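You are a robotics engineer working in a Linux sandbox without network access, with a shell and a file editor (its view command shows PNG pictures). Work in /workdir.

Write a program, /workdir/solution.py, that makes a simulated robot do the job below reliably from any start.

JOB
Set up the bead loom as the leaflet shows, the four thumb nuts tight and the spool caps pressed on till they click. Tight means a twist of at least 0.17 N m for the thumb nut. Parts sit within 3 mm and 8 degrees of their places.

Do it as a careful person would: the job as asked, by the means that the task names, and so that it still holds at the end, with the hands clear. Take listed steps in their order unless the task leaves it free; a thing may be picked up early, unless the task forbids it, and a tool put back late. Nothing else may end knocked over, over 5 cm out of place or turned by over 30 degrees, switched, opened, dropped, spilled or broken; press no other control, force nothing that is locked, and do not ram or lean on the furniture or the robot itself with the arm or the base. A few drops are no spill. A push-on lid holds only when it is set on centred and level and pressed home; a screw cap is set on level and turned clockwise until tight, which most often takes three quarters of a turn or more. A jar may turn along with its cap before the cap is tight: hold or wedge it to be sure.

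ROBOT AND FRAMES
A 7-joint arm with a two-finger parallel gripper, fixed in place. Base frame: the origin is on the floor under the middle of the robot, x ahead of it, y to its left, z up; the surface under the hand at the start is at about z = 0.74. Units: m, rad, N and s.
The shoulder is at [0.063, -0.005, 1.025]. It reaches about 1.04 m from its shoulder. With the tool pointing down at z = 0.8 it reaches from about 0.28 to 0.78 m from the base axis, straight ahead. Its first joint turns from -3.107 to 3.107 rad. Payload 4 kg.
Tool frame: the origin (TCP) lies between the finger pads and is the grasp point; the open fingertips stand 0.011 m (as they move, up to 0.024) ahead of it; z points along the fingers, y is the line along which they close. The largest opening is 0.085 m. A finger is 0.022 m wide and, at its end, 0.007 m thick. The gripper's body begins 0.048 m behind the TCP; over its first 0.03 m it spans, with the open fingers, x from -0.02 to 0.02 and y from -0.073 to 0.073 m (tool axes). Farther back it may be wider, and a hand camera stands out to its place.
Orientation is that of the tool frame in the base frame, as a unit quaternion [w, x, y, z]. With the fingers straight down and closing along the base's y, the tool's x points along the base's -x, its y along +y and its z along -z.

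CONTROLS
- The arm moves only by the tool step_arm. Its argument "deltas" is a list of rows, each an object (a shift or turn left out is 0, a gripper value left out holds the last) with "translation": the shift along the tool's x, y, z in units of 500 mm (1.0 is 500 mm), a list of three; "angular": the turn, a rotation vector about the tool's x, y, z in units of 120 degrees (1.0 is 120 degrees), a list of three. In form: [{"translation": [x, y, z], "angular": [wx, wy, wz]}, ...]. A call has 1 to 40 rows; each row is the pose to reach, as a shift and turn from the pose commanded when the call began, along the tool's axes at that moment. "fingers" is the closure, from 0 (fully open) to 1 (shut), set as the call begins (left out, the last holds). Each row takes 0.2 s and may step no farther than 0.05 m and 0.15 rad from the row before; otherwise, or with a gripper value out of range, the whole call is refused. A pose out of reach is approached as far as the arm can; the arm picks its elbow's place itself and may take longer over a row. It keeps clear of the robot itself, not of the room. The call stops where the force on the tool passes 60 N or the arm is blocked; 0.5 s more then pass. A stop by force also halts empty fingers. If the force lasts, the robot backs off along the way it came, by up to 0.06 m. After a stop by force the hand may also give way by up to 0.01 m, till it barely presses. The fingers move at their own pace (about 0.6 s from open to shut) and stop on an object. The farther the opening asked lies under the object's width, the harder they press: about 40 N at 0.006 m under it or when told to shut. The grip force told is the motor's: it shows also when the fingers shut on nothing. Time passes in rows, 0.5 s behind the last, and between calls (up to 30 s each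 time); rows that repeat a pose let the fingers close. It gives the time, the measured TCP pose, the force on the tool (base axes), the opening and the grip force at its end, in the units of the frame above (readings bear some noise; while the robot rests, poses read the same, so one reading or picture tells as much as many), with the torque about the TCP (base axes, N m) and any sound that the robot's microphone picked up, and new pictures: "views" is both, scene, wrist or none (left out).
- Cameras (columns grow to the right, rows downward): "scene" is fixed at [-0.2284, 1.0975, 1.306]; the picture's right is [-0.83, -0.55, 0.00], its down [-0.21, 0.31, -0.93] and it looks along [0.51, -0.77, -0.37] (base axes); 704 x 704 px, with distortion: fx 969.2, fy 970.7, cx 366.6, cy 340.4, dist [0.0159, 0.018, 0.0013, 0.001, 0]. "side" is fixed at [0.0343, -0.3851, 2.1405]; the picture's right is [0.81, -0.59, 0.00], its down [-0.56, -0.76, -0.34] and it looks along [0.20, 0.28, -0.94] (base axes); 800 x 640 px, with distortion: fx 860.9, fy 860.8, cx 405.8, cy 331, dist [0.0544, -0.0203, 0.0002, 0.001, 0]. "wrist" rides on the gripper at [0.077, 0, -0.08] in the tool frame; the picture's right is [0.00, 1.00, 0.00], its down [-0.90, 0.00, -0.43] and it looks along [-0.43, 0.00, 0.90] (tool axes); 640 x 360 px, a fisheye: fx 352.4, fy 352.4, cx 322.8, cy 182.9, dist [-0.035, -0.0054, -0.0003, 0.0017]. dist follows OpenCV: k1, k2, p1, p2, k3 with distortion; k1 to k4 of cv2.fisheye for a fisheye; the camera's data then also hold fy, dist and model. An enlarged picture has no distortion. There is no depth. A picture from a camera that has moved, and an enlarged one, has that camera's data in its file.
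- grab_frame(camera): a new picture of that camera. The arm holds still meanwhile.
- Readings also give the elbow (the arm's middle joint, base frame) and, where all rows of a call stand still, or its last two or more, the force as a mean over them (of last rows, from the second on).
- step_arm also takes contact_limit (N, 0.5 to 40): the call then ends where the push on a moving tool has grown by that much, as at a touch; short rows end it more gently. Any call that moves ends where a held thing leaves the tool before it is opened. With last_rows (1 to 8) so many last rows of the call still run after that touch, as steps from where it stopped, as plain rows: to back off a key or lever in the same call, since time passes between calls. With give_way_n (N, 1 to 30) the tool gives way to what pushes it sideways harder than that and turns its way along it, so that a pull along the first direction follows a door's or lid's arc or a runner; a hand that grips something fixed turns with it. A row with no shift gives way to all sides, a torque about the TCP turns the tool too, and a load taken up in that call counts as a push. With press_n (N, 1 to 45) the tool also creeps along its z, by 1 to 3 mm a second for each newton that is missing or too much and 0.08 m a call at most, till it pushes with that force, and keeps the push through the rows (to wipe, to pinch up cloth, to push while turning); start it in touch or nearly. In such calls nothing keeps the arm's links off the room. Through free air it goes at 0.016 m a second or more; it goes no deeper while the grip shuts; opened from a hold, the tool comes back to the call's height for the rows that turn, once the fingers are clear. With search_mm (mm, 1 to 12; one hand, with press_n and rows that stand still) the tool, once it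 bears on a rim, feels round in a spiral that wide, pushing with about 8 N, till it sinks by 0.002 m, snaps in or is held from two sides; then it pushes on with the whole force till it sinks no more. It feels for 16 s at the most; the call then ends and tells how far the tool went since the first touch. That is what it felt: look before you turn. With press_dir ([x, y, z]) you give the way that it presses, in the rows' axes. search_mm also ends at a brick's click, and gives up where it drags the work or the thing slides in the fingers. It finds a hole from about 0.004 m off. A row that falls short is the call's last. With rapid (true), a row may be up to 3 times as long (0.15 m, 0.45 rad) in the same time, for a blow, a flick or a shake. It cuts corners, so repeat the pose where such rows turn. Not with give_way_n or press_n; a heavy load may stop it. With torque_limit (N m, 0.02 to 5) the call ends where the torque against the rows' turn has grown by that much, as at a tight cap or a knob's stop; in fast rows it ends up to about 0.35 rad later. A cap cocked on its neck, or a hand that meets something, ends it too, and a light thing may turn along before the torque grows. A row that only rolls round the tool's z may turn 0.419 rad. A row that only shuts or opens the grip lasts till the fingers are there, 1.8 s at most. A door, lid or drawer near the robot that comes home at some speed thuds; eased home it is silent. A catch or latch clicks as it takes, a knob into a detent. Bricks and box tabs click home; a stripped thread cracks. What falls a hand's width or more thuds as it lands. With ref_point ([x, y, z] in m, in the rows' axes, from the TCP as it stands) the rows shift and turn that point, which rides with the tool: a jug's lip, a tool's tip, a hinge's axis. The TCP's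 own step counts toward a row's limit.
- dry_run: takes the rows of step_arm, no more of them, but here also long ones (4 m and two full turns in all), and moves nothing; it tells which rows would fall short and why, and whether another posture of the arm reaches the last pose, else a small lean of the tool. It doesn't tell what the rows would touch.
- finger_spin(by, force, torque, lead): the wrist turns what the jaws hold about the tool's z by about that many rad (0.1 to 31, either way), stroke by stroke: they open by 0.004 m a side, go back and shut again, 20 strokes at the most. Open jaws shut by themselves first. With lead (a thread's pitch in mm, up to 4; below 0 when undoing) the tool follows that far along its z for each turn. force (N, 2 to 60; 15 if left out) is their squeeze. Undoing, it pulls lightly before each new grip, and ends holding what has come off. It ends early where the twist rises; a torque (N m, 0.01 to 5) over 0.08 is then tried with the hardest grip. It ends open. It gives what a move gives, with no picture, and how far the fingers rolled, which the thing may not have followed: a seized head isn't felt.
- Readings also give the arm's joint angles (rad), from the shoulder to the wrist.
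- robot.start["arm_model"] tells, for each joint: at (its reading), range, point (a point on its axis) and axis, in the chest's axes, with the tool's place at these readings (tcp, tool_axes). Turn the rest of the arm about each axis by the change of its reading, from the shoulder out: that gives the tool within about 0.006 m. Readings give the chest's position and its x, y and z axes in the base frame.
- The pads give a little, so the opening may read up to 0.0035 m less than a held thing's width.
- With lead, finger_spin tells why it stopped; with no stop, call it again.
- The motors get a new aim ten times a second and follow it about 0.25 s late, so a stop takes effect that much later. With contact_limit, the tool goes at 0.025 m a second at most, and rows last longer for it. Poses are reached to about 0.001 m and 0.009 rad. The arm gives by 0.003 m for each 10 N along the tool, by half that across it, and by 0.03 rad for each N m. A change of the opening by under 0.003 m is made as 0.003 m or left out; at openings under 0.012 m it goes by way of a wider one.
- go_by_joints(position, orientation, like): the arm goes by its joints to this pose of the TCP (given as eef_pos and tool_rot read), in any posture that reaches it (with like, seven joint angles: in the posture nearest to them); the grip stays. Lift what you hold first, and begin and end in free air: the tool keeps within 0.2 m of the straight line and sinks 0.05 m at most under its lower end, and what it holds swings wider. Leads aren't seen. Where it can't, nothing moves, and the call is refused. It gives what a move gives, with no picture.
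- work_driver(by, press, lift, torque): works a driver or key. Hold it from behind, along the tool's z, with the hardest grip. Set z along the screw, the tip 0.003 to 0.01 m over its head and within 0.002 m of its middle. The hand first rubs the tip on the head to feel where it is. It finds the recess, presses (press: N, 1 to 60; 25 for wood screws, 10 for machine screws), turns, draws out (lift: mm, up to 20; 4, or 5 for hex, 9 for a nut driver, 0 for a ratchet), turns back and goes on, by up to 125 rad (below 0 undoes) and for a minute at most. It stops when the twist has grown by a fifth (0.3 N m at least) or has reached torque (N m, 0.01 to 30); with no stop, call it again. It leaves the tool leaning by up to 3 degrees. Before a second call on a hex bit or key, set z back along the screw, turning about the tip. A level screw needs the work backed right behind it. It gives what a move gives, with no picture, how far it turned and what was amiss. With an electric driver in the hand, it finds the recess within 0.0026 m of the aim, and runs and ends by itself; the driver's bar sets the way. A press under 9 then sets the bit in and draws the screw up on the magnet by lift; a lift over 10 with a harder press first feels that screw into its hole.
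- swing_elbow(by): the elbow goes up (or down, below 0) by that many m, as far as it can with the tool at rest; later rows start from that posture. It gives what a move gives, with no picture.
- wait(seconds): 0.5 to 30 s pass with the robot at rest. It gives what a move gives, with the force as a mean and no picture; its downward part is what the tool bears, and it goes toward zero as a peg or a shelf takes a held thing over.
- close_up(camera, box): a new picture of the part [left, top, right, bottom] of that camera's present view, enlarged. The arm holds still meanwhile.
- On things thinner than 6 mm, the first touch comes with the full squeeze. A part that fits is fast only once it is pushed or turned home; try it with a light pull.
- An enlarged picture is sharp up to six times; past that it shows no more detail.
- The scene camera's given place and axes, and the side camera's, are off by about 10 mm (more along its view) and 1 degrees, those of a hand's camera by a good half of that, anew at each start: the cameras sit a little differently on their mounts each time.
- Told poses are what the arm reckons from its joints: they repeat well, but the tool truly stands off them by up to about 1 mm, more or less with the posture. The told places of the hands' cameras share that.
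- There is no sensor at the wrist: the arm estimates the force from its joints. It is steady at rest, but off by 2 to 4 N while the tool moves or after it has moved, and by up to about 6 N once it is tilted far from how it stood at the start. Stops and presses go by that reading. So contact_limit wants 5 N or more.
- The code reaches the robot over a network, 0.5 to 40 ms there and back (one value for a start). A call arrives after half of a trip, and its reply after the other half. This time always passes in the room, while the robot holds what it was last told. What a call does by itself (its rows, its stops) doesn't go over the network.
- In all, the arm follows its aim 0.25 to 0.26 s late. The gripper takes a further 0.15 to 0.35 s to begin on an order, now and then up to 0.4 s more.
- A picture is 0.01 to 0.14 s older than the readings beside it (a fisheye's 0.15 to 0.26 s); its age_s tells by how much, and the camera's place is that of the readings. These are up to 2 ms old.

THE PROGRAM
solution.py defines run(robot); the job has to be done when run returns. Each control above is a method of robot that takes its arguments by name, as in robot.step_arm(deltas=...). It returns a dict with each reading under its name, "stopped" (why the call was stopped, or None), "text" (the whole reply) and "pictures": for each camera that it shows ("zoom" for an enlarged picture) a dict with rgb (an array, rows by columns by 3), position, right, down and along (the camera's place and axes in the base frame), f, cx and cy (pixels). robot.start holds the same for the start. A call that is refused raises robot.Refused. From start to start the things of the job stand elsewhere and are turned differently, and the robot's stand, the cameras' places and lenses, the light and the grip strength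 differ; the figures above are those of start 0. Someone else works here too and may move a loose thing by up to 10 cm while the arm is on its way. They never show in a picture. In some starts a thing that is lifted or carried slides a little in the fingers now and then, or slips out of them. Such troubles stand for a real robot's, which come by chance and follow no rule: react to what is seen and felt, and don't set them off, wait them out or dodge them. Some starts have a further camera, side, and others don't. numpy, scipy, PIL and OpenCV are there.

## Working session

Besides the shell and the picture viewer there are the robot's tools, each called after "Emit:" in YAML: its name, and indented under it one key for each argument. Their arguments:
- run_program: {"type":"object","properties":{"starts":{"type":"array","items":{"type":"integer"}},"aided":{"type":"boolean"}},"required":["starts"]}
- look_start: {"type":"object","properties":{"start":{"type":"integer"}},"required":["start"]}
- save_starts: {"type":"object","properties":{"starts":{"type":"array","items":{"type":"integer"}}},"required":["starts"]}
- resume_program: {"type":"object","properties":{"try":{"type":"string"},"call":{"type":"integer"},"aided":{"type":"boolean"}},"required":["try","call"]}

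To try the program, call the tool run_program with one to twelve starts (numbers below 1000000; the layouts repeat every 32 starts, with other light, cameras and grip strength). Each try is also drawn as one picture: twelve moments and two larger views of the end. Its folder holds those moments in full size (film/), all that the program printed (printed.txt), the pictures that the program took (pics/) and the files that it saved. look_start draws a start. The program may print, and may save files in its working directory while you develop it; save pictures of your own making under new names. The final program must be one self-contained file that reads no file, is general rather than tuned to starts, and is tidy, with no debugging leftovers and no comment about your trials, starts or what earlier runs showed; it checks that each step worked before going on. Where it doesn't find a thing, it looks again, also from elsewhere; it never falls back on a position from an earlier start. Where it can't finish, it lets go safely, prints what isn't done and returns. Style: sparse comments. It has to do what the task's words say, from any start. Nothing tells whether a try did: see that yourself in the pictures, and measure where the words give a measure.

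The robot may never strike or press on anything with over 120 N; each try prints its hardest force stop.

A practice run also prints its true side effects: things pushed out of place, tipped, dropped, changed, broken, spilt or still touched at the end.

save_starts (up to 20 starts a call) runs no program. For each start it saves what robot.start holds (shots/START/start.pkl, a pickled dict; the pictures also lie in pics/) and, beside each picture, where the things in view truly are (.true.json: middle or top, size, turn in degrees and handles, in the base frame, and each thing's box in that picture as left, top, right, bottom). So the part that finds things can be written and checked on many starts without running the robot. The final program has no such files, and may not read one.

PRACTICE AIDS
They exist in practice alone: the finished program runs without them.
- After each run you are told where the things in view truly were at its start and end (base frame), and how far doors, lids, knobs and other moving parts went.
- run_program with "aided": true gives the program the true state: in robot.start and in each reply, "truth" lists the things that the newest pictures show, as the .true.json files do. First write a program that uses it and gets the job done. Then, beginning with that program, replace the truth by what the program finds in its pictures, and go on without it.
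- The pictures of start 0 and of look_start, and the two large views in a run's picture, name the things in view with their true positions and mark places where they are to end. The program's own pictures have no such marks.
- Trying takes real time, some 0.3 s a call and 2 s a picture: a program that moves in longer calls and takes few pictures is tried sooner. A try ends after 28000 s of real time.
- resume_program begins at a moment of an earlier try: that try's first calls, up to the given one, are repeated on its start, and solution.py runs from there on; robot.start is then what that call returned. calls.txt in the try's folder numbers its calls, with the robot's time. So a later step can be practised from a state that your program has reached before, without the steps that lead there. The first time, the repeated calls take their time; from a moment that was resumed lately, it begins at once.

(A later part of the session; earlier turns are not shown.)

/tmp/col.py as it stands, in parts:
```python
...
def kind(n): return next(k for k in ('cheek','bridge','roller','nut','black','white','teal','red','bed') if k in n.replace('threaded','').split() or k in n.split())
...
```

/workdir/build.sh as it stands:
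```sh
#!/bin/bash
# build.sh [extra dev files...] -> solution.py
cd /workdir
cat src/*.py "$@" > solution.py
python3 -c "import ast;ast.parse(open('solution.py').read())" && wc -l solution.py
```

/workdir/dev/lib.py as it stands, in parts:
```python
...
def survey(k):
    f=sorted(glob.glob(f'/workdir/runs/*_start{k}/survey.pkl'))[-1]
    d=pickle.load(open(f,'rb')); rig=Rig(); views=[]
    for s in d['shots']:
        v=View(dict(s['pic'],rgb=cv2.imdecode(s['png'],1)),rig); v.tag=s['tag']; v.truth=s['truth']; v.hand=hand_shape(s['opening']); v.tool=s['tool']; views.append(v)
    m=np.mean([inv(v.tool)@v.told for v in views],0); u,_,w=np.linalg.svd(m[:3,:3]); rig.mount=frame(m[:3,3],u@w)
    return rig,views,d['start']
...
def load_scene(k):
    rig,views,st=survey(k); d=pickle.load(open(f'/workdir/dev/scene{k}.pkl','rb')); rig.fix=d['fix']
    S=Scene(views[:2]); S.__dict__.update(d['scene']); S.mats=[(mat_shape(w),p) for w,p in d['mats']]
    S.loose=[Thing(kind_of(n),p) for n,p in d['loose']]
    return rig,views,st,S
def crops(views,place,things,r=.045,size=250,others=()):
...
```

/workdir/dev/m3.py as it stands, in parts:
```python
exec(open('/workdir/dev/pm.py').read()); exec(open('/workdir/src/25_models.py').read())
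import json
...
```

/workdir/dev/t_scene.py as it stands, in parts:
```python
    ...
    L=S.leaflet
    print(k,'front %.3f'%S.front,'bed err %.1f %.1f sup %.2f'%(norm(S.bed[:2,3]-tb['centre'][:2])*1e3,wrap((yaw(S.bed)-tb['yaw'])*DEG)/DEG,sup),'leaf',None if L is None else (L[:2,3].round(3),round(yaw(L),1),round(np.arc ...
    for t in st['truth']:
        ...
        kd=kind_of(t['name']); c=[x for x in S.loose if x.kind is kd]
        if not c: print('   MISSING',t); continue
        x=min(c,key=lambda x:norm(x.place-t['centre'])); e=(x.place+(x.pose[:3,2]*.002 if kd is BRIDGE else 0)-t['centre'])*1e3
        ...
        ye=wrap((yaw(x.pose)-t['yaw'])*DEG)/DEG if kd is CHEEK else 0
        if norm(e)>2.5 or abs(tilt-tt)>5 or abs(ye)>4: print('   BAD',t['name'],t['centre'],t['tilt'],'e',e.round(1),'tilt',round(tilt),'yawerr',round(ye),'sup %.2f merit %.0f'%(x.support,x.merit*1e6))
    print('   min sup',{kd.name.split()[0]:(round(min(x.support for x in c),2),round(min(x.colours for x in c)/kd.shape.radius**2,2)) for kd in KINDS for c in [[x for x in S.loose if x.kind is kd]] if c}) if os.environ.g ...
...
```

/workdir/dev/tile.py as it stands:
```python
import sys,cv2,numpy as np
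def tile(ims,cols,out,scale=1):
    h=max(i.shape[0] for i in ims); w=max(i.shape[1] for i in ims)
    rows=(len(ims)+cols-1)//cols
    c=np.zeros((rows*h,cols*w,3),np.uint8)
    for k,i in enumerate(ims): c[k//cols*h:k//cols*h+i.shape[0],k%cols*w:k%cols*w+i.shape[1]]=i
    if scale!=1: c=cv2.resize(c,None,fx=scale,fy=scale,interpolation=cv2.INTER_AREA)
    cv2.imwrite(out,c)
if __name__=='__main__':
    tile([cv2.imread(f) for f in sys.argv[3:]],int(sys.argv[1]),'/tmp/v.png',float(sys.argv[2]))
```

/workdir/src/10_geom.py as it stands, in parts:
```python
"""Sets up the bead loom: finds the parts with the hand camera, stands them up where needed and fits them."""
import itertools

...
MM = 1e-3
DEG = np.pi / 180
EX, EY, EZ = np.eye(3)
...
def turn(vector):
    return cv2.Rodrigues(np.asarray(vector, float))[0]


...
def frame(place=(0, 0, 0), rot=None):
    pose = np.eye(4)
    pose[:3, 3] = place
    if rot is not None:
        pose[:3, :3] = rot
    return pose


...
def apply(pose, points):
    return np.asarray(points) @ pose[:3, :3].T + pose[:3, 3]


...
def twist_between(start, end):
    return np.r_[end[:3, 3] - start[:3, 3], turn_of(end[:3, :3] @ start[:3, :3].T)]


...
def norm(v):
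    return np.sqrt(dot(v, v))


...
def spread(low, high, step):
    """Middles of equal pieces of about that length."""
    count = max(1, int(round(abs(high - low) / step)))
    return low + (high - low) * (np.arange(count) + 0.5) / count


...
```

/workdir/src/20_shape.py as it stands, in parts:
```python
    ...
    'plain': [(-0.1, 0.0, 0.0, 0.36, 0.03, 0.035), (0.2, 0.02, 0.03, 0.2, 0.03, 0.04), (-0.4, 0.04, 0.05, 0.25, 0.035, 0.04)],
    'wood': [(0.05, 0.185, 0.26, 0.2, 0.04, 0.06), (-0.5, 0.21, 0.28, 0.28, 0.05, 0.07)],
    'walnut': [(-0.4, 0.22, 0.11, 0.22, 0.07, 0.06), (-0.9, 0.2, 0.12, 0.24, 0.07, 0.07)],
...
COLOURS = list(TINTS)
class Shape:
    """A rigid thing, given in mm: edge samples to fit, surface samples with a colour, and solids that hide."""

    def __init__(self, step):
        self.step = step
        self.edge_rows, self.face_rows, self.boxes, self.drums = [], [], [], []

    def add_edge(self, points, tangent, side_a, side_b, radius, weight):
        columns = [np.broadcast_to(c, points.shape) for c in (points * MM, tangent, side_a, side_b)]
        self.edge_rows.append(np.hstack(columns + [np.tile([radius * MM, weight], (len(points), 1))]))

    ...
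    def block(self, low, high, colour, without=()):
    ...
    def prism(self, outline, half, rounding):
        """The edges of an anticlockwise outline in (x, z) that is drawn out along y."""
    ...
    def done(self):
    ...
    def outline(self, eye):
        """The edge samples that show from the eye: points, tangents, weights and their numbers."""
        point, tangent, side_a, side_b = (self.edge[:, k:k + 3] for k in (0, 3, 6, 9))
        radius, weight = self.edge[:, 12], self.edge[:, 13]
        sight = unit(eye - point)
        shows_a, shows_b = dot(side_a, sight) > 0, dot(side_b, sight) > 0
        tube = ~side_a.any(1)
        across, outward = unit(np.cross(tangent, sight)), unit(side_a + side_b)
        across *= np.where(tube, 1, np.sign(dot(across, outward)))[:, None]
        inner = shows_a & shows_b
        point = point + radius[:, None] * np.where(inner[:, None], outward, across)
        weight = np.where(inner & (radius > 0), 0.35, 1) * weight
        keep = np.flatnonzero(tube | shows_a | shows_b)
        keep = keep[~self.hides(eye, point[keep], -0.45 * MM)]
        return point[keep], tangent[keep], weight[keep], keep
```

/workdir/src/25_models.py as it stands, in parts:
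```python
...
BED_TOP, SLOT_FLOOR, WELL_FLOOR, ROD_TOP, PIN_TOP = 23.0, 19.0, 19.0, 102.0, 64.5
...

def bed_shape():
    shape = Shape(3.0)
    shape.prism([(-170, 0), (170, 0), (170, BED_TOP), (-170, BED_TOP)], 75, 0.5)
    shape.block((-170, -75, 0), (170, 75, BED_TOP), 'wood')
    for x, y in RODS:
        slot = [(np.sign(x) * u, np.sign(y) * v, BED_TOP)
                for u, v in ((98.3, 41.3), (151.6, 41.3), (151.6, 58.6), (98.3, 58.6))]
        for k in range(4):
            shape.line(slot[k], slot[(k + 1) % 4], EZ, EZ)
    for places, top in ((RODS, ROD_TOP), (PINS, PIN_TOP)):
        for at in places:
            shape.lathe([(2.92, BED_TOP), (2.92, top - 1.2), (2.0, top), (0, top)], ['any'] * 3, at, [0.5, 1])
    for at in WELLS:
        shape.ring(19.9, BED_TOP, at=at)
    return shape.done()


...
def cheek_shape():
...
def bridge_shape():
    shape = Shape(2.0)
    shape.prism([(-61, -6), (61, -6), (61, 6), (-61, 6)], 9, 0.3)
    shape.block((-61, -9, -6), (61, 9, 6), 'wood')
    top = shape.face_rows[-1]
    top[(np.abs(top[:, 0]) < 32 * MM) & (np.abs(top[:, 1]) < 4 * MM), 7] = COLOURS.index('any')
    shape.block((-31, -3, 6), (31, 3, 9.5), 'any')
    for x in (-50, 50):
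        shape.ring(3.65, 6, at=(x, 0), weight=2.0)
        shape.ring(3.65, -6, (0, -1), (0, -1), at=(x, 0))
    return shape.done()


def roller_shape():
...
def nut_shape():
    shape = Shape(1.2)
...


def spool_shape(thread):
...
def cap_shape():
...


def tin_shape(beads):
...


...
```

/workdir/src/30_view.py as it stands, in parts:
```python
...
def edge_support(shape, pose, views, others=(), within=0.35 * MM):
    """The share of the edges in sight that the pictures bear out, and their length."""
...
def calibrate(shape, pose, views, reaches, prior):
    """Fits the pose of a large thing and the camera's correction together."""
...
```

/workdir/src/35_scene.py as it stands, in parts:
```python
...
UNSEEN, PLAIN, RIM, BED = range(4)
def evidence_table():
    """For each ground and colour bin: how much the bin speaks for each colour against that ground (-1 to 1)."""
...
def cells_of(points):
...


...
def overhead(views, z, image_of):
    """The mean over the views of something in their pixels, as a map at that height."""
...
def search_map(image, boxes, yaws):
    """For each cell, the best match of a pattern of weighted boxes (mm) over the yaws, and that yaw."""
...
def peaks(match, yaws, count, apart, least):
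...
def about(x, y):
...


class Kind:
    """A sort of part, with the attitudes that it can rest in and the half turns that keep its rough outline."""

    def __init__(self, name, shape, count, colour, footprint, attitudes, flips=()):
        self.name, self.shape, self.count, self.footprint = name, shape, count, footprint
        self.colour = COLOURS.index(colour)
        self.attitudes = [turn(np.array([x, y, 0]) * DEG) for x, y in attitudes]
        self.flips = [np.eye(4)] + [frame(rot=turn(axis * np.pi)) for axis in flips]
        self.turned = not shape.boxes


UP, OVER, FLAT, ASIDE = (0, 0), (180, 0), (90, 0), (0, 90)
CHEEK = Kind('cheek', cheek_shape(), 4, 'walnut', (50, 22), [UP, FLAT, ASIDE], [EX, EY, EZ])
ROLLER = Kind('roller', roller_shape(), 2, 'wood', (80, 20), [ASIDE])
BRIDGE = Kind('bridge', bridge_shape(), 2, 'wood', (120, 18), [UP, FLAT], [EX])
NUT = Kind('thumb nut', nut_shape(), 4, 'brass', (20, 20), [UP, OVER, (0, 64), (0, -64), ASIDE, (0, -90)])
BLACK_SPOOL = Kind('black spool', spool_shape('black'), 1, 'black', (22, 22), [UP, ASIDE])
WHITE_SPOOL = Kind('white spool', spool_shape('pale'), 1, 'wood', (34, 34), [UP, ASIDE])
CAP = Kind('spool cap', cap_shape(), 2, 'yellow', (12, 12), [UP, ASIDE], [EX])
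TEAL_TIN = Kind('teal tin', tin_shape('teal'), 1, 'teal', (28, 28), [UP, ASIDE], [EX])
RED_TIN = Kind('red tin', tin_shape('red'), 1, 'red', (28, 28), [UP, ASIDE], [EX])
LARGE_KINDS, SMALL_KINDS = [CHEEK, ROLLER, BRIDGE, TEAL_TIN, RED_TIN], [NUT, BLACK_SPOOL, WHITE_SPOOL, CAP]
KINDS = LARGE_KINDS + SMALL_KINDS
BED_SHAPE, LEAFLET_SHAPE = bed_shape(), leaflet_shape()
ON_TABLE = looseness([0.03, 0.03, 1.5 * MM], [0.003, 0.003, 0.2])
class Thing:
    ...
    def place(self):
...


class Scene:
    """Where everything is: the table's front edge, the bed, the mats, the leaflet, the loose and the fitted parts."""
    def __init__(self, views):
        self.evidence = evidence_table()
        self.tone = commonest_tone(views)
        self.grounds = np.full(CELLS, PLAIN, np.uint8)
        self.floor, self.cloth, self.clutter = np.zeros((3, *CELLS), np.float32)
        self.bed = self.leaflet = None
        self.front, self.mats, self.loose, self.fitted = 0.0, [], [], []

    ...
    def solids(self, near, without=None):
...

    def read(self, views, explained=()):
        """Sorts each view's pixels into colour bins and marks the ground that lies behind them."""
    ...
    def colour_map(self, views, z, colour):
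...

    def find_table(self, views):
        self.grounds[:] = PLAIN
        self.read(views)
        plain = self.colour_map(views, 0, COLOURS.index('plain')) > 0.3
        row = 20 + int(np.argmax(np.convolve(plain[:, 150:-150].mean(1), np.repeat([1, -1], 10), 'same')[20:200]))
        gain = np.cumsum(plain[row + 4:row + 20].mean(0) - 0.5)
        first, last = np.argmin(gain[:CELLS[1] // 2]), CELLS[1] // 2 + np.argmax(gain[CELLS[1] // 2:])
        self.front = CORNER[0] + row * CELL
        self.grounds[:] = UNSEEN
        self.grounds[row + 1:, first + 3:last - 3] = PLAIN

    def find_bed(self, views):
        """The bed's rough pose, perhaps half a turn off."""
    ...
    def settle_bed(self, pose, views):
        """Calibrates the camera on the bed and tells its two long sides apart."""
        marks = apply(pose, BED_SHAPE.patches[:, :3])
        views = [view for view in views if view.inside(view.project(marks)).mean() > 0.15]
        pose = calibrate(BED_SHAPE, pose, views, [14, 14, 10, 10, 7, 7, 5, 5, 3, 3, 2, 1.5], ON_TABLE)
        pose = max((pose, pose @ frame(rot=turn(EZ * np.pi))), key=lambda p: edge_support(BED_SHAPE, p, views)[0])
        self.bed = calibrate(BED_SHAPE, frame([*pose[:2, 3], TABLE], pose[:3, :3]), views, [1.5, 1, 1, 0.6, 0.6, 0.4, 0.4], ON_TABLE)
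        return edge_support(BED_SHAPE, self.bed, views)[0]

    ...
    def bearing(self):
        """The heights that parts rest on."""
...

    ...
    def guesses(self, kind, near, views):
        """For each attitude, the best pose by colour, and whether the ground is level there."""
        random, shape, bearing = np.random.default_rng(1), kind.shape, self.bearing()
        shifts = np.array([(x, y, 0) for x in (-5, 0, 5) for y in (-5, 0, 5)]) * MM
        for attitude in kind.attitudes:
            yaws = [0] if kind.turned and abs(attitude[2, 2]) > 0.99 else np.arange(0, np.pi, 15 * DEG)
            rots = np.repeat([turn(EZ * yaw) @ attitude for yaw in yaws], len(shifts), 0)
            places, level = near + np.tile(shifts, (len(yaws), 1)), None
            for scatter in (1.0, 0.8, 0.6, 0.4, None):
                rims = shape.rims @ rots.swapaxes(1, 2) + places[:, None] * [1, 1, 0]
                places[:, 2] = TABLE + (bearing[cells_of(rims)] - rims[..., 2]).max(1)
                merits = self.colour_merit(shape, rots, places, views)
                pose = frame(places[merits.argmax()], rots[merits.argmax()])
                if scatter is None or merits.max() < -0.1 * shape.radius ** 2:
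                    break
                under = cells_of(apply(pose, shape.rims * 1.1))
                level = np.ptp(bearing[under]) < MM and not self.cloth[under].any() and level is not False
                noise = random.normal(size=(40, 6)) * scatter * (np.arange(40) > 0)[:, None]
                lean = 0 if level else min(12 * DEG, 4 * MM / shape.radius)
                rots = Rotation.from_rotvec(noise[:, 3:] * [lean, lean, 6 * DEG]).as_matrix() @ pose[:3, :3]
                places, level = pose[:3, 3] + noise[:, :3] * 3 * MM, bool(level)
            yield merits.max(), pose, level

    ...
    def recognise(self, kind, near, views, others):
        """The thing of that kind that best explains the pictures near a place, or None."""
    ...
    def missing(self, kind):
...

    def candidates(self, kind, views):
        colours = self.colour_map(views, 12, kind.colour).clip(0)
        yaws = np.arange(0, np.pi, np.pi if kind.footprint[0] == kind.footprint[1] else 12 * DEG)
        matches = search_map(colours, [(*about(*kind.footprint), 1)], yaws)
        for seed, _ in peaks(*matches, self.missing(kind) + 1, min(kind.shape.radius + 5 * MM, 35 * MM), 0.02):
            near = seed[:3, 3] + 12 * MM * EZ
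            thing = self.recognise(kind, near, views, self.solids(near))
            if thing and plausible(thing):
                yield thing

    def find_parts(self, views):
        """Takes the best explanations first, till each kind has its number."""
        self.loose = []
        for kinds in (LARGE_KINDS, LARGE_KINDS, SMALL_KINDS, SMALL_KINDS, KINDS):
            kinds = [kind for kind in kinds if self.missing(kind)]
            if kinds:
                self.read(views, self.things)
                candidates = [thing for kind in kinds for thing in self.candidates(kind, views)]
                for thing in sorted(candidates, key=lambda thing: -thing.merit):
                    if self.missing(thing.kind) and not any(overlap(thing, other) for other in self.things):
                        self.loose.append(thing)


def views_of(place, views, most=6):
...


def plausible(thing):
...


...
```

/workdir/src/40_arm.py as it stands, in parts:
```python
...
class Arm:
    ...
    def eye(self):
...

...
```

```bash
cd /workdir && python3 - <<'EOF'
s=open('src/20_shape.py').read()
s=s.replace('''    def __init__(self, step):
        self.step = step
''','''    def __init__(self, step, inner_weight=0.35):
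        self.step, self.inner_weight = step, inner_weight
''').replace("np.where(inner & (radius > 0), 0.35, 1) * weight","np.where(inner & (radius > 0), self.inner_weight, 1) * weight")
open('src/20_shape.py','w').write(s)
s=open('src/25_models.py').read()
s=s.replace('''def bed_shape():
    shape = Shape(3.0)
    shape.prism([(-170, 0), (170, 0), (170, BED_TOP), (-170, BED_TOP)], 75, 0.5)
    shape.block((-170, -75, 0), (170, 75, BED_TOP), 'wood')
''','''def bed_board(step, inner_weight):
    shape = Shape(step, inner_weight)
    shape.prism([(-170, 0), (170, 0), (170, BED_TOP), (-170, BED_TOP)], 75, 0.5)
    shape.block((-170, -75, 0), (170, 75, BED_TOP), 'wood')
    return shape


def bed_shape():
    shape = bed_board(3.0, 0.35)
''')
open('src/25_models.py','w').write(s)
s=open('src/35_scene.py').read()
s=s.replace('''        pose = calibrate(BED_SHAPE, pose, views, [14, 14, 10, 10, 7, 7, 5, 5, 3, 3, 2, 1.5], ON_TABLE)
''','''        self.read(views)
        outlines = [copy.copy(view) for view in views]
        for view in outlines:
            wood = (self.evidence[PLAIN, view.bins, COLOURS.index('wood')] > 0.1).astype(np.uint8)
            view.rgb = cv2.merge([cv2.medianBlur(60 + 100 * wood, 9)] * 3)
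        pose = calibrate(bed_board(6.0, 0.0).done(), pose, outlines, [30, 30, 20, 20, 14, 14, 10, 10, 7, 7, 5, 3], ON_TABLE)
        pose = calibrate(BED_SHAPE, pose, views, [3, 3, 2, 2, 1.5], ON_TABLE)
''')
s=s.replace('''                under = cells_of(apply(pose, shape.rims * 1.1))
                level = np.ptp(bearing[under]) < MM and not self.cloth[under].any() and level is not False
''','''                under, middle = cells_of(apply(pose, shape.rims)), cells_of(pose[:3, 3] + 0.4 * shifts)
                level = bearing[middle].min() == bearing[under].max() and not self.cloth[under].any() and level is not False
''')
open('src/35_scene.py','w').write(s)
s=open('src/10_geom.py').read()
s=s.replace("import itertools","import copy\nimport itertools")
open('src/10_geom.py','w').write(s)
EOF
cat > /tmp/c2.py <<'EOF'
exec(open('/workdir/dev/lib.py').read())
cal=pickle.load(open('/workdir/dev/cal.pkl','rb'))
for k in map(int,sys.argv[1:]):
    rig,views,st=survey(k); sv=[v for v in views if v.tag=='survey']
    S=Scene(sv); S.find_table(sv); P=S.find_bed(sv); sup=S.settle_bed(P,views)
    print(k,round(sup,2),(twist_between(cal[k][0],rig.fix)*[1e3,1e3,1e3,57,57,57]).round(2),(twist_between(cal[k][1],S.bed)*[1e3,1e3,1e3,57,57,57]).round(2),(twist_between(cal[k][1],P)[:2]*1e3).round())
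EOF
export OMP_NUM_THREADS=1 OPENBLAS_NUM_THREADS=1
(python3 /tmp/c2.py 0 1 2 3 4 5 6 > /tmp/a.txt 2>&1 & python3 /tmp/c2.py 7 8 9 10 11 12 13 > /tmp/b.txt 2>&1; wait); cat /tmp/a.txt /tmp/b.txt
python3 - <<'EOF'
exec(open('/workdir/dev/lib.py').read())
d=pickle.load(open('/workdir/runs/005_start4/shots.pkl','rb'))
print([s['tag'] for s in d])
ims=[s['pic']['rgb'][...,::-1] for s in d if 'bridge' in s['tag']][:2]
cv2.imwrite('/tmp/s.png',np.hstack(ims))
EOF
```

```text
0 0.76 [-0.02 -0.01  0.02 -0.    0.   -0.01] [ 0.02 -0.01 -0.03 -0.   -0.01  0.01] [ 1. -0.]
1 0.82 [ 0.   -0.02  0.03 -0.   -0.   -0.  ] [ 0.    0.   -0.04 -0.   -0.    0.  ] [-1.  3.]
2 0.77 [-0.05 -0.03  0.01 -0.    0.01 -0.  ] [-0.01 -0.01 -0.04 -0.    0.01  0.  ] [-1.  1.]
3 0.77 [-0.   -0.03  0.07 -0.    0.   -0.  ] [ 0.   -0.   -0.08 -0.01 -0.    0.  ] [5. 0.]
4 0.78 [ 0.04  0.02 -0.03  0.   -0.    0.01] [-0.02 -0.01  0.03  0.    0.   -0.01] [ -1. -11.]
5 0.81 [-0.    0.01 -0.    0.    0.   -0.  ] [-0.  0.  0.  0.  0.  0.] [-0. -0.]
6 0.79 [ 0.03  0.01 -0.    0.   -0.01  0.01] [ 0.    0.   -0.   -0.    0.   -0.01] [-8.  7.]
7 0.75 [ 0.   -0.02  0.05  0.   -0.   -0.  ] [ 0.01 -0.   -0.06 -0.01 -0.    0.  ] [-6. -5.]
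8 0.78 [-0.04 -0.03  0.01 -0.    0.01 -0.01] [-0.02 -0.01 -0.02 -0.   -0.    0.01] [5. 2.]
9 0.81 [ 0.   -0.01  0.02 -0.   -0.    0.  ] [-0.    0.   -0.02  0.    0.   -0.  ] [0. 2.]
10 0.81 [-0.   -0.01  0.02  0.    0.    0.  ] [ 0.   -0.   -0.02 -0.   -0.    0.  ] [-0.  0.]
11 0.81 [ 0.02 -0.02  0.02 -0.   -0.   -0.  ] [ 0.   -0.   -0.02 -0.01 -0.01 -0.  ] [-1. -2.]
12 0.78 [ 0.01 -0.01  0.07  0.   -0.   -0.  ] [ 0.   -0.   -0.06 -0.01 -0.   -0.  ] [-2.  1.]
13 0.7 [-0.02 -0.03  0.1   0.    0.    0.  ] [ 0.01  0.01 -0.1   0.01 -0.01 -0.  ] [-1.  0.]
['bed', 'bedpart', 'bedpart', 'bedpart', 'bed', 'bedpart', 'bedpart', 'bedpart', 'bed', 'bedpart', 'bedpart', 'bedpart', 'bed', 'bedpart', 'bedpart', 'bedpart', 'bed', 'bedpart', 'bedpart', 'bedpart', 'bed', 'bedpart', 'bedpart', 'bedpart', 'bed', 'bedpart', 'bedpart', 'bedpart', 'bed', 'bedpart', 'bedpart', 'bedpart', 'bed', 'bedpart', 'bedpart', 'bedpart', 'cheek', 'roller', 'tin', 'cheek', 'roller', 'tin', 'cheek', 'roller', 'tin', 'cheek', 'roller', 'tin', 'cheek', 'roller', 'tin', 'bridge', 'nut', 'nut64', 'spool', 'spoolb', 'cap', 'cap180', 'bridge', 'nut', 'nut64', 'spool', 'spoolb', 'cap', 'cap180', 'bridge', 'nut', 'nut64', 'spool', 'spoolb', 'cap', 'bridge', 'nut', 'spool', 'spoolb', 'cap', 'cap180', 'bridge', 'nut', 'nut64', 'spool', 'spoolb', 'cap', 'cap180']
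```

View /tmp/s.png

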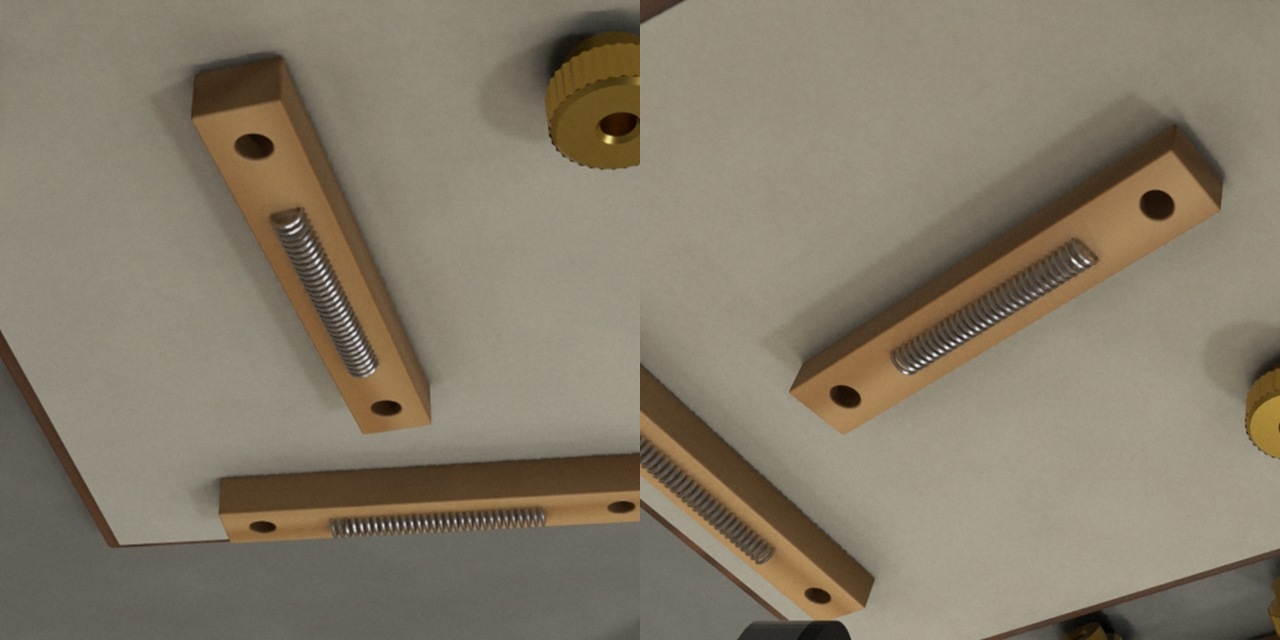

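```bash
cd /workdir && python3 - <<'EOF'
s=open('src/25_models.py').read()
s=s.replace('''    shape.block((-31, -3, 6), (31, 3, 9.5), 'any')
''','''    shape.block((-31, -2.5, 6), (31, 2.5, 8.5), 'any')
    for side in (-3.8, 3.8):
        shape.add_edge(spread(-31, 31, 2.0)[:, None] * EX + 6.2 * EZ, EX, 0 * EZ, 0 * EZ, side, 0.7)
''')
open('src/25_models.py','w').write(s)
s=open('dev/t_scene.py').read()
s=s.replace("print('   MISSING',t)","print('   MISSING',t['name'],t['centre'],t['tilt'])").replace("if norm(e)>2.5","if norm(e)>3.5")
s=s.replace("""'leaf',None if L is None else (L[:2,3].round(3),round(yaw(L),1),round(np.arccos(L[2,2])/DEG,1),round(edge_support(LEAFLET_SHAPE,L,sv,within=MM)[0],2)),""","""'leaf',None if L is None else '%.0f %.2f'%(np.arccos(L[2,2])/DEG,edge_support(LEAFLET_SHAPE,L,sv,within=MM)[0]),""").replace("'mats',[round(s.high[1],3) for s,p in S.mats]","'mats',len(S.mats)").replace("'t',np.diff(T).round(1)","'t',round(T[-1]-T[0])")
open('dev/t_scene.py','w').write(s)
open('dev/all_scene.sh','w').write('''#!/bin/bash
export OMP_NUM_THREADS=1 OPENBLAS_NUM_THREADS=1
cd /workdir; A=(); B=(); i=0; for k in "$@"; do if ((i%2)); then B+=($k); else A+=($k); fi; i=$((i+1)); done
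(python3 dev/t_scene.py "${A[@]}" > /tmp/a.txt 2>&1 & python3 dev/t_scene.py "${B[@]}" > /tmp/b.txt 2>&1; wait); cat /tmp/a.txt /tmp/b.txt | sed 's/np.float64//g; s/array//g' | cut -c1-220
''')
EOF
chmod +x dev/all_scene.sh; dev/all_scene.sh $(seq 0 13)
```

```text
0 front 0.244 bed err 1.3 0.0 sup 0.76 leaf 34 0.73 mats 2 n 18 t 29
   BAD loom cheek [0.548, 0.438, 0.749] 89 e [ 0.6  0.9 -0.7] tilt 89 yawerr -180 sup 0.69 merit 2473
2 front 0.290 bed err 0.3 0.1 sup 0.77 leaf 33 0.77 mats 2 n 18 t 31
4 front 0.390 bed err 0.8 0.0 sup 0.78 leaf 34 0.80 mats 2 n 16 t 34
   MISSING white thread spool [0.463, -0.197, 0.765] 0
   BAD thumb nut [0.587, -0.113, 0.751] 64 e [78.2 -1.5  0.6] tilt 64 yawerr 0 sup 0.54 merit 368
6 front 0.290 bed err 0.1 -0.4 sup 0.79 leaf 32 0.52 mats 2 n 16 t 38
   BAD thumb nut [0.484, -0.284, 0.757] 0 e [-3.460e+01 -1.229e+02 -1.000e-01] tilt 0 yawerr 0 sup 0.71 merit 735
   BAD thumb nut [0.504, -0.357, 0.757] 0 e [  0.3 -55.4  -0.1] tilt 0 yawerr 0 sup 0.73 merit 693
8 front 0.240 bed err 0.8 0.2 sup 0.78 leaf 34 0.74 mats 2 n 16 t 36
   BAD loom cheek [0.366, 0.166, 0.753] 91 e [136.9 209.7  25.6] tilt 0 yawerr 82 sup 0.70 merit 1637
   MISSING white thread spool [0.379, -0.198, 0.753] 90
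10 front 0.292 bed err 0.6 0.0 sup 0.81 leaf 33 0.50 mats 2 n 18 t 30
   BAD teal seed bead tin [0.34, 0.177, 0.756] 17 e [-1.5 -0.7 -2.6] tilt 10 yawerr 0 sup 0.45 merit 484
   BAD white thread spool [0.638, -0.436, 0.765] 0 e [ 5.9 -8.8 -3.1] tilt 33 yawerr 0 sup 0.41 merit 200
12 front 0.292 bed err 1.0 0.0 sup 0.78 leaf 33 0.48 mats 2 n 17 t 34
1 front 0.292 bed err 0.8 -0.2 sup 0.82 leaf 35 0.79 mats 2 n 18 t 30
3 front 0.292 bed err 0.4 0.3 sup 0.77 leaf 34 0.74 mats 2 n 18 t 32
   BAD white thread spool [0.552, -0.342, 0.765] 0 e [ 1.  -2.  -0.1] tilt 8 yawerr 0 sup 0.57 merit 520
5 front 0.390 bed err 0.5 0.3 sup 0.81 leaf 34 0.80 mats 2 n 17 t 31
   BAD loom cheek [0.613, 0.534, 0.779] 0 e [ 1.   1.5 -1.2] tilt 1 yawerr 5 sup 0.55 merit 1262
   MISSING white thread spool [0.537, -0.089, 0.765] 0
7 front 0.290 bed err 1.4 -0.1 sup 0.75 leaf 34 0.73 mats 2 n 17 t 31
   MISSING white thread spool [0.393, -0.15, 0.765] 0
9 front 0.290 bed err 0.3 0.3 sup 0.81 leaf 31 0.85 mats 2 n 18 t 28
11 front 0.292 bed err 1.9 0.0 sup 0.81 leaf 33 0.55 mats 2 n 18 t 29
13 front 0.342 bed err 0.8 -0.3 sup 0.70 leaf 35 0.67 mats 2 n 17 t 33
   BAD loom cheek [0.51, 0.476, 0.748] 90 e [-0.1  3.8 -0.3] tilt 90 yawerr 0 sup 0.44 merit 2054
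   MISSING white thread spool [0.491, -0.182, 0.765] 0
```

```bash
cd /workdir && cat > dev/dbg.py <<'EOF'
exec(open('/workdir/dev/lib.py').read())
rows=[]
for arg in sys.argv[1:]:
    k,name,x,y=arg.split(','); rig,views,st,S=load_scene(int(k)); kd=next(q for q in KINDS if name in q.name); p=np.array([float(x),float(y),.752])
    S.loose=[t for t in S.loose if norm(t.place[:2]-p[:2])>.02]; S.read(views,S.things); vs=views_of(p,views)
    colours=S.colour_map(views,12,kd.colour).clip(0); yaws=np.arange(0,np.pi,np.pi if kd.footprint[0]==kd.footprint[1] else 12*DEG)
    seeds=peaks(*search_map(colours,[(*about(*kd.footprint),1)],yaws),5,min(kd.shape.radius+5*MM,35*MM),0.02)
    print(arg,'seeds',[(((s[:2,3]-p[:2])*1e3).round().tolist(),round(float(m),2)) for s,m in seeds])
    print('   ',[(round(m*1e6),l) for m,_,l in S.guesses(kd,p,vs)])
    t=S.recognise(kd,p,views,S.solids(p)); print('   ',t and (t.place.round(4),'sup %.2f col %.2f tilt %.0f'%(t.support,t.colours/kd.shape.radius**2,np.arccos(t.pose[2,2])/DEG)))
    rows.append(crops(vs,p+[0,0,.01],[t] if t else [],r=kd.shape.radius*1.5,size=220))
cv2.imwrite('/tmp/s.png',np.vstack(rows))
EOF
python3 dev/dbg.py 4,white,.463,-.197 5,white,.537,-.089 8,white,.379,-.198 8,cheek,.366,.166 6,nut,.504,-.357 4,nut,.587,-.113 13,cheek,.51,.476 | sed 's/np.float64//g; s/array//g'
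```

```text
4,white,.463,-.197 seeds []
    [(219, True), (-236, None)]
    (([ 0.4626, -0.1964,  0.7649]), 'sup 0.64 col 0.54 tilt 0')
5,white,.537,-.089 seeds []
    [(296, True), (-175, None)]
    (([ 0.5368, -0.0887,  0.7648]), 'sup 0.70 col 0.75 tilt 0')
8,white,.379,-.198 seeds [([-9.0, 362.0], 0.19), ([-33.0, 366.0], 0.13), ([13.0, 352.0], 0.09), ([-17.0, 386.0], 0.09), ([-7.0, 338.0], 0.08)]
    [(-223, None), (342, True)]
    (([ 0.3786, -0.1977,  0.7528]), 'sup 0.77 col 0.86 tilt 90')
8,cheek,.366,.166 seeds [([14.0, 6.0], 0.55), ([-20.0, -0.0], 0.39), ([2.0, -26.0], 0.28), ([-8.0, 32.0], 0.23), ([36.0, -20.0], 0.18)]
    [(426, True), (1031, False), (594, True)]
    (([0.3655, 0.1663, 0.7525]), 'sup 0.78 col 0.82 tilt 91')
6,nut,.504,-.357 seeds [([112.0, 309.0], 0.55), ([132.0, 207.0], 0.55), ([118.0, 219.0], 0.52), ([178.0, 265.0], 0.51), ([0.0, -1.0], 0.46)]
    [(258, True), (235, True), (211, True), (212, True), (216, True), (208, True)]
    (([ 0.5042, -0.3574,  0.7567]), 'sup 0.72 col 1.16 tilt 0')
4,nut,.587,-.113 seeds [([-1.0, -1.0], 0.29), ([11.0, -15.0], 0.07), ([17.0, 3.0], 0.06), ([-19.0, 1.0], 0.05), ([-11.0, -17.0], 0.04)]
    [(132, True), (119, True), (180, True), (161, True), (156, True), (126, True)]
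    (([ 0.5865, -0.1121,  0.7517]), 'sup 0.61 col 0.83 tilt 64')
13,cheek,.51,.476 seeds [([0.0, -14.0], 0.77), ([-2.0, 20.0], 0.66), ([-32.0, 2.0], 0.3), ([30.0, 4.0], 0.29), ([-30.0, -32.0], 0.21)]
    [(915, True), (1665, True), (870, True)]
    (([0.51  , 0.4769, 0.7477]), 'sup 0.71 col 1.24 tilt 90')
```

View /tmp/s.png

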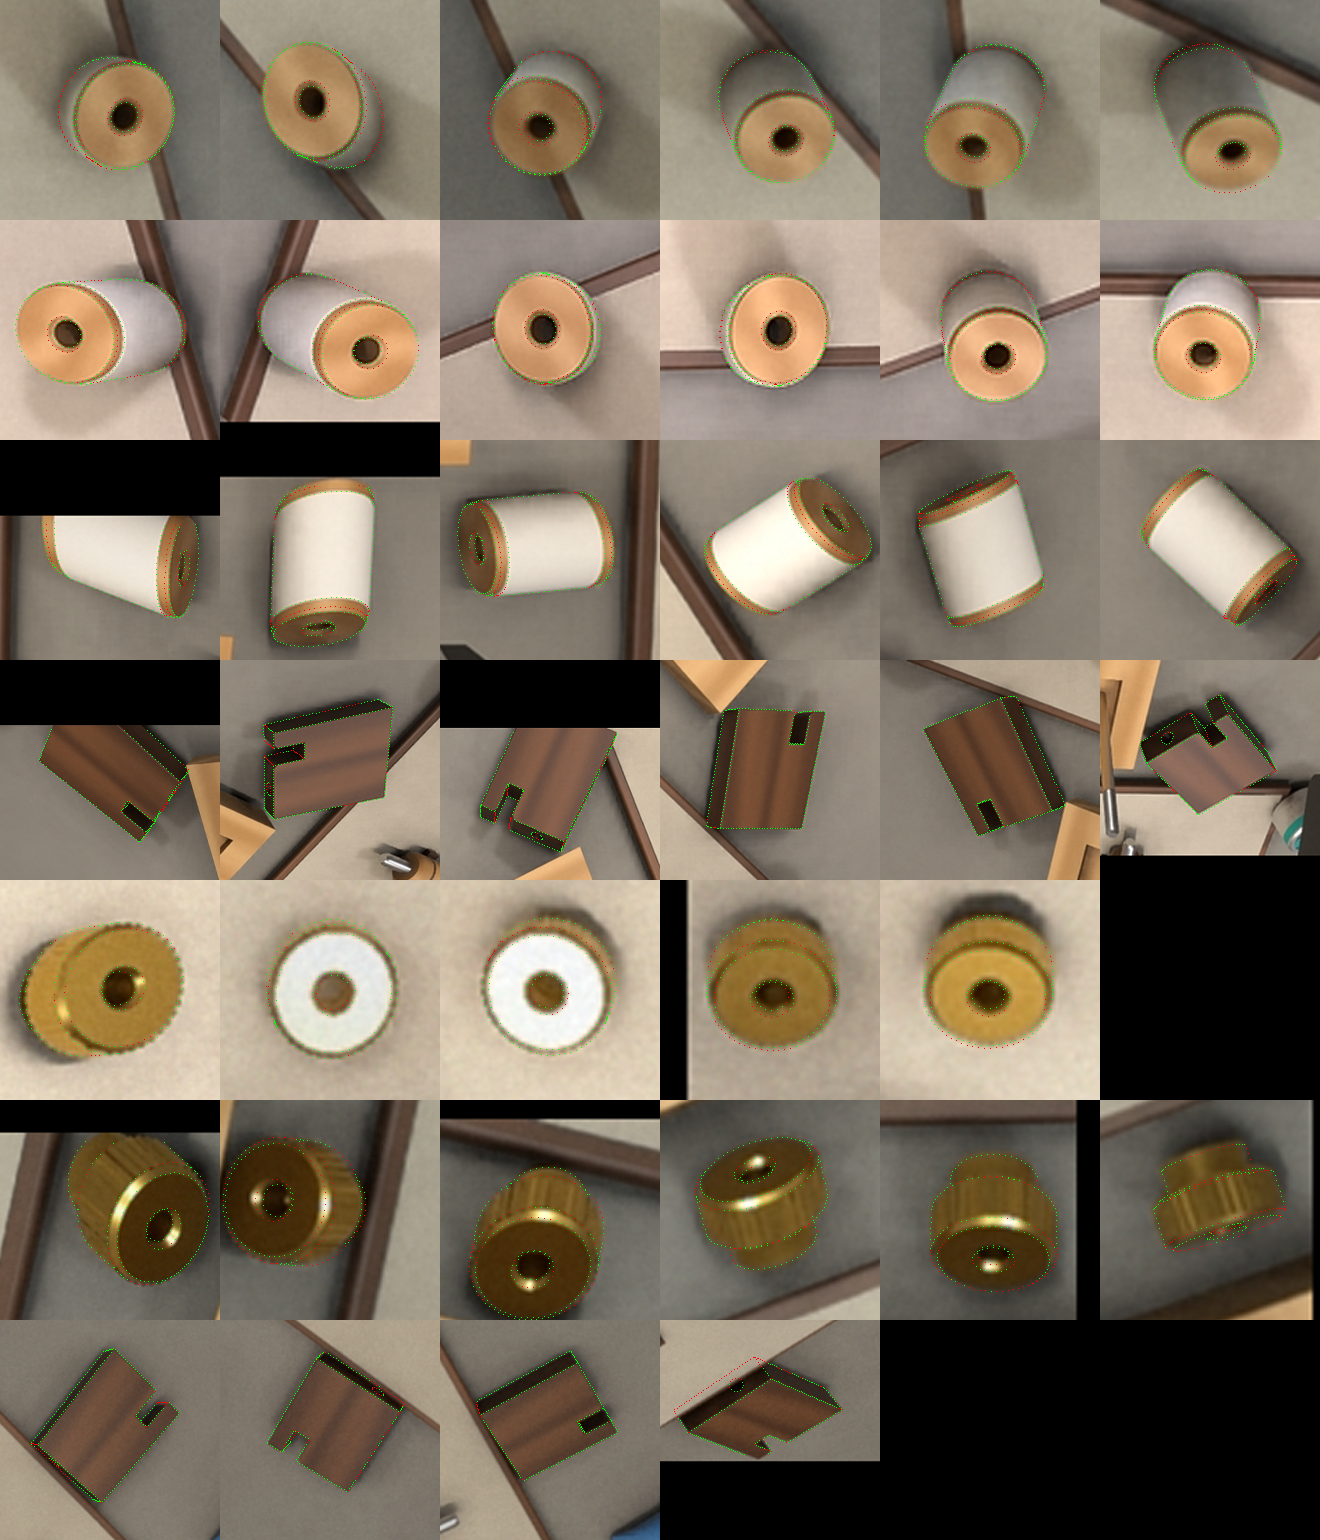

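```bash
cd /workdir && python3 - <<'EOF'
s=open('src/35_scene.py').read()
a=s.index("class Kind:"); b=s.index("LARGE_KINDS, SMALL_KINDS =")
s=s[:a]+'''class Kind:
    """A sort of part: how its colour shows in maps (height, length, width), the attitudes that it can rest in,
    and the half turns that keep its rough outline."""

    def __init__(self, name, shape, count, colour, prints, attitudes, flips=()):
        self.name, self.shape, self.count, self.prints = name, shape, count, prints
        self.colour = COLOURS.index(colour)
        self.attitudes = [turn(np.array([x, y, 0]) * DEG) for x, y in attitudes]
        self.flips = [np.eye(4)] + [frame(rot=turn(axis * np.pi)) for axis in flips]
        self.turned = not shape.boxes


UP, OVER, FLAT, ASIDE = (0, 0), (180, 0), (90, 0), (0, 90)
CHEEK = Kind('cheek', cheek_shape(), 4, 'walnut', [(40, 52, 18), (14, 60, 52)], [UP, FLAT, ASIDE], [EX, EY, EZ])
ROLLER = Kind('roller', roller_shape(), 2, 'wood', [(16, 80, 22)], [ASIDE])
BRIDGE = Kind('bridge', bridge_shape(), 2, 'wood', [(14, 122, 18)], [UP, FLAT], [EX])
NUT = Kind('thumb nut', nut_shape(), 4, 'brass', [(15, 22, 22)], [UP, OVER, (0, 64), (0, -64), ASIDE, (0, -90)])
BLACK_SPOOL = Kind('black spool', spool_shape('black'), 1, 'black', [(17, 26, 26)], [UP, ASIDE])
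WHITE_SPOOL = Kind('white spool', spool_shape('pale'), 1, 'wood', [(37, 24, 24), (15, 36, 36)], [UP, ASIDE])
CAP = Kind('spool cap', cap_shape(), 2, 'yellow', [(13, 14, 14)], [UP, ASIDE], [EX])
TEAL_TIN = Kind('teal tin', tin_shape('teal'), 1, 'teal', [(26, 32, 32)], [UP, ASIDE], [EX])
RED_TIN = Kind('red tin', tin_shape('red'), 1, 'red', [(26, 32, 32)], [UP, ASIDE], [EX])
'''+s[b:]
a=s.index("    def candidates("); b=s.index("    def find_parts(")
s=s[:a]+'''    def seeds(self, kind, views, count):
        for z, length, width in kind.prints:
            colours = overhead(views, z, lambda view: self.evidence[view.ground, view.bins, kind.colour].clip(0))
            pattern = [(*about(length + 12, width + 12), -0.4), (*about(length, width), 1)]
            matches = search_map(colours, pattern, np.arange(0, np.pi, np.pi if length == width else 12 * DEG))
            for seed, match in peaks(*matches, count, min(kind.shape.radius + 5 * MM, 35 * MM), max(0.02, 0.2 * matches[0].max())):
                yield seed[:3, 3] + min(z, 20) * MM * EZ

    def candidates(self, kind, views):
        for near in self.seeds(kind, views, self.missing(kind) + 1):
            thing = self.recognise(kind, near, views, self.solids(near))
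            if thing and plausible(thing):
                yield thing

'''+s[b:]
s=s.replace("random, shape, bearing = np.random.default_rng(1), kind.shape, self.bearing()","shape, bearing = kind.shape, self.bearing()").replace("noise = random.normal","noise = self.random.normal")
s=s.replace("        self.evidence = evidence_table()\n","        self.evidence, self.random = evidence_table(), np.random.default_rng(1)\n")
open('src/35_scene.py','w').write(s)
s=open('src/20_shape.py').read()
s=s.replace("(-0.5, 0.21, 0.28, 0.28, 0.05, 0.07)],","(-0.5, 0.21, 0.28, 0.28, 0.05, 0.07), (0.3, 0.11, 0.25, 0.12, 0.05, 0.06)],")
open('src/20_shape.py','w').write(s)
s=open('dev/dbg.py').read()
a=s.index("    colours=S"); b=s.index("    print('   ',[(round(m")
s=s[:a]+"    print(arg,'seeds',[((s[:2]-p[:2])*1e3).round().tolist() for s in S.seeds(kd,views,4)])\n"+s[b:]
open('dev/dbg.py','w').write(s)
EOF
dev/all_scene.sh $(seq 0 13)
```

```text
0 front 0.244 bed err 1.3 0.0 sup 0.76 leaf 34 0.73 mats 2 n 18 t 31
   BAD loom cheek [0.548, 0.438, 0.749] 89 e [ 0.6  0.9 -0.7] tilt 89 yawerr -180 sup 0.69 merit 2477
2 front 0.290 bed err 0.3 0.1 sup 0.77 leaf 33 0.77 mats 2 n 18 t 34
4 front 0.390 bed err 0.8 0.0 sup 0.78 leaf 34 0.80 mats 2 n 18 t 30
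6 front 0.290 bed err 0.1 -0.4 sup 0.79 leaf 32 0.52 mats 2 n 18 t 34
8 front 0.240 bed err 0.8 0.2 sup 0.78 leaf 34 0.74 mats 2 n 18 t 33
10 front 0.292 bed err 0.6 0.0 sup 0.81 leaf 33 0.50 mats 2 n 18 t 36
12 front 0.292 bed err 1.0 0.0 sup 0.78 leaf 33 0.48 mats 2 n 17 t 36
1 front 0.292 bed err 0.8 -0.2 sup 0.82 leaf 35 0.79 mats 2 n 18 t 32
3 front 0.292 bed err 0.4 0.3 sup 0.77 leaf 35 0.74 mats 2 n 18 t 33
5 front 0.390 bed err 0.5 0.3 sup 0.81 leaf 34 0.80 mats 2 n 18 t 32
7 front 0.290 bed err 1.4 -0.1 sup 0.75 leaf 34 0.73 mats 2 n 18 t 31
9 front 0.290 bed err 0.3 0.3 sup 0.81 leaf 31 0.85 mats 2 n 17 t 33
   MISSING red seed bead tin [0.336, 0.28, 0.755] 16
11 front 0.292 bed err 1.9 0.0 sup 0.81 leaf 33 0.55 mats 2 n 18 t 33
   BAD teal seed bead tin [0.34, 0.303, 0.758] 30 e [ 0.  -1.1 -1. ] tilt 22 yawerr 0 sup 0.44 merit 563
13 front 0.342 bed err 0.8 -0.3 sup 0.70 leaf 35 0.67 mats 2 n 17 t 35
   BAD loom cheek [0.734, 0.292, 0.748] 90 e [-2.   0.8  3.3] tilt 93 yawerr 1 sup 0.49 merit 1256
   MISSING teal seed bead tin [0.388, 0.331, 0.758] 29
```

```bash
cd /workdir; python3 - <<'EOF'
exec(open('/workdir/dev/lib.py').read())
rig,views,st,S=load_scene(12)
print([(t.kind.name,t.place.round(3).tolist()) for t in S.loose if t.kind in (NUT,CAP)])
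EOF
python3 dev/dbg.py 9,red,.336,.28 11,teal,.34,.303 13,teal,.388,.331 0,cheek,.548,.438 13,cheek,.734,.292 12,cap,.352,-.163 | sed 's/np.float64//g; s/array//g'
```

```text
[('thumb nut', [0.472, -0.195, 0.757]), ('thumb nut', [0.479, -0.383, 0.757]), ('thumb nut', [0.553, -0.189, 0.757]), ('thumb nut', [0.512, -0.28, 0.757]), ('spool cap', [0.544, -0.383, 0.756])]
9,red,.336,.28 seeds [[0.0, -2.0], [-2.0, 24.0], [2.0, -28.0], [-26.0, 0.0]]
    [(108, True), (3, True)]
    (([0.332 , 0.2782, 0.7511]), 'sup 0.35 col 0.24 tilt 0')
11,teal,.34,.303 seeds [[-2.0, -1.0], [-0.0, 25.0]]
    [(434, False), (367, False)]
    (([0.3377, 0.3034, 0.7573]), 'sup 0.35 col 0.89 tilt 13')
13,teal,.388,.331 seeds [[-2.0, 1.0]]
    [(511, False), (405, False)]
    (([0.3867, 0.3332, 0.7582]), 'sup 0.40 col 1.05 tilt 26')
0,cheek,.548,.438 seeds [[-2.0, -8.0], [10.0, -40.0], [-22.0, 20.0], [-36.0, -12.0], [0.0, -0.0], [-12.0, -32.0], [12.0, 32.0], [22.0, -26.0]]
    [(990, True), (1614, False), (912, True)]
    (([0.5487, 0.439 , 0.7483]), 'sup 0.70 col 1.18 tilt 89')
13,cheek,.734,.292 seeds [[-28.0, 0.0], [-34.0, -34.0], [0.0, -20.0], [-6.0, 26.0], [-8.0, -6.0], [18.0, 16.0], [-14.0, 28.0], [4.0, -38.0]]
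    [(402, True), (1142, True), (350, True)]
    (([0.7346, 0.2921, 0.7475]), 'sup 0.58 col 0.67 tilt 90')
12,cap,.352,-.163 seeds [[4.0, -1.0]]
    [(135, True), (156, True)]
    (([ 0.3561, -0.1632,  0.748 ]), 'sup 0.30 col 1.39 tilt 90')
```

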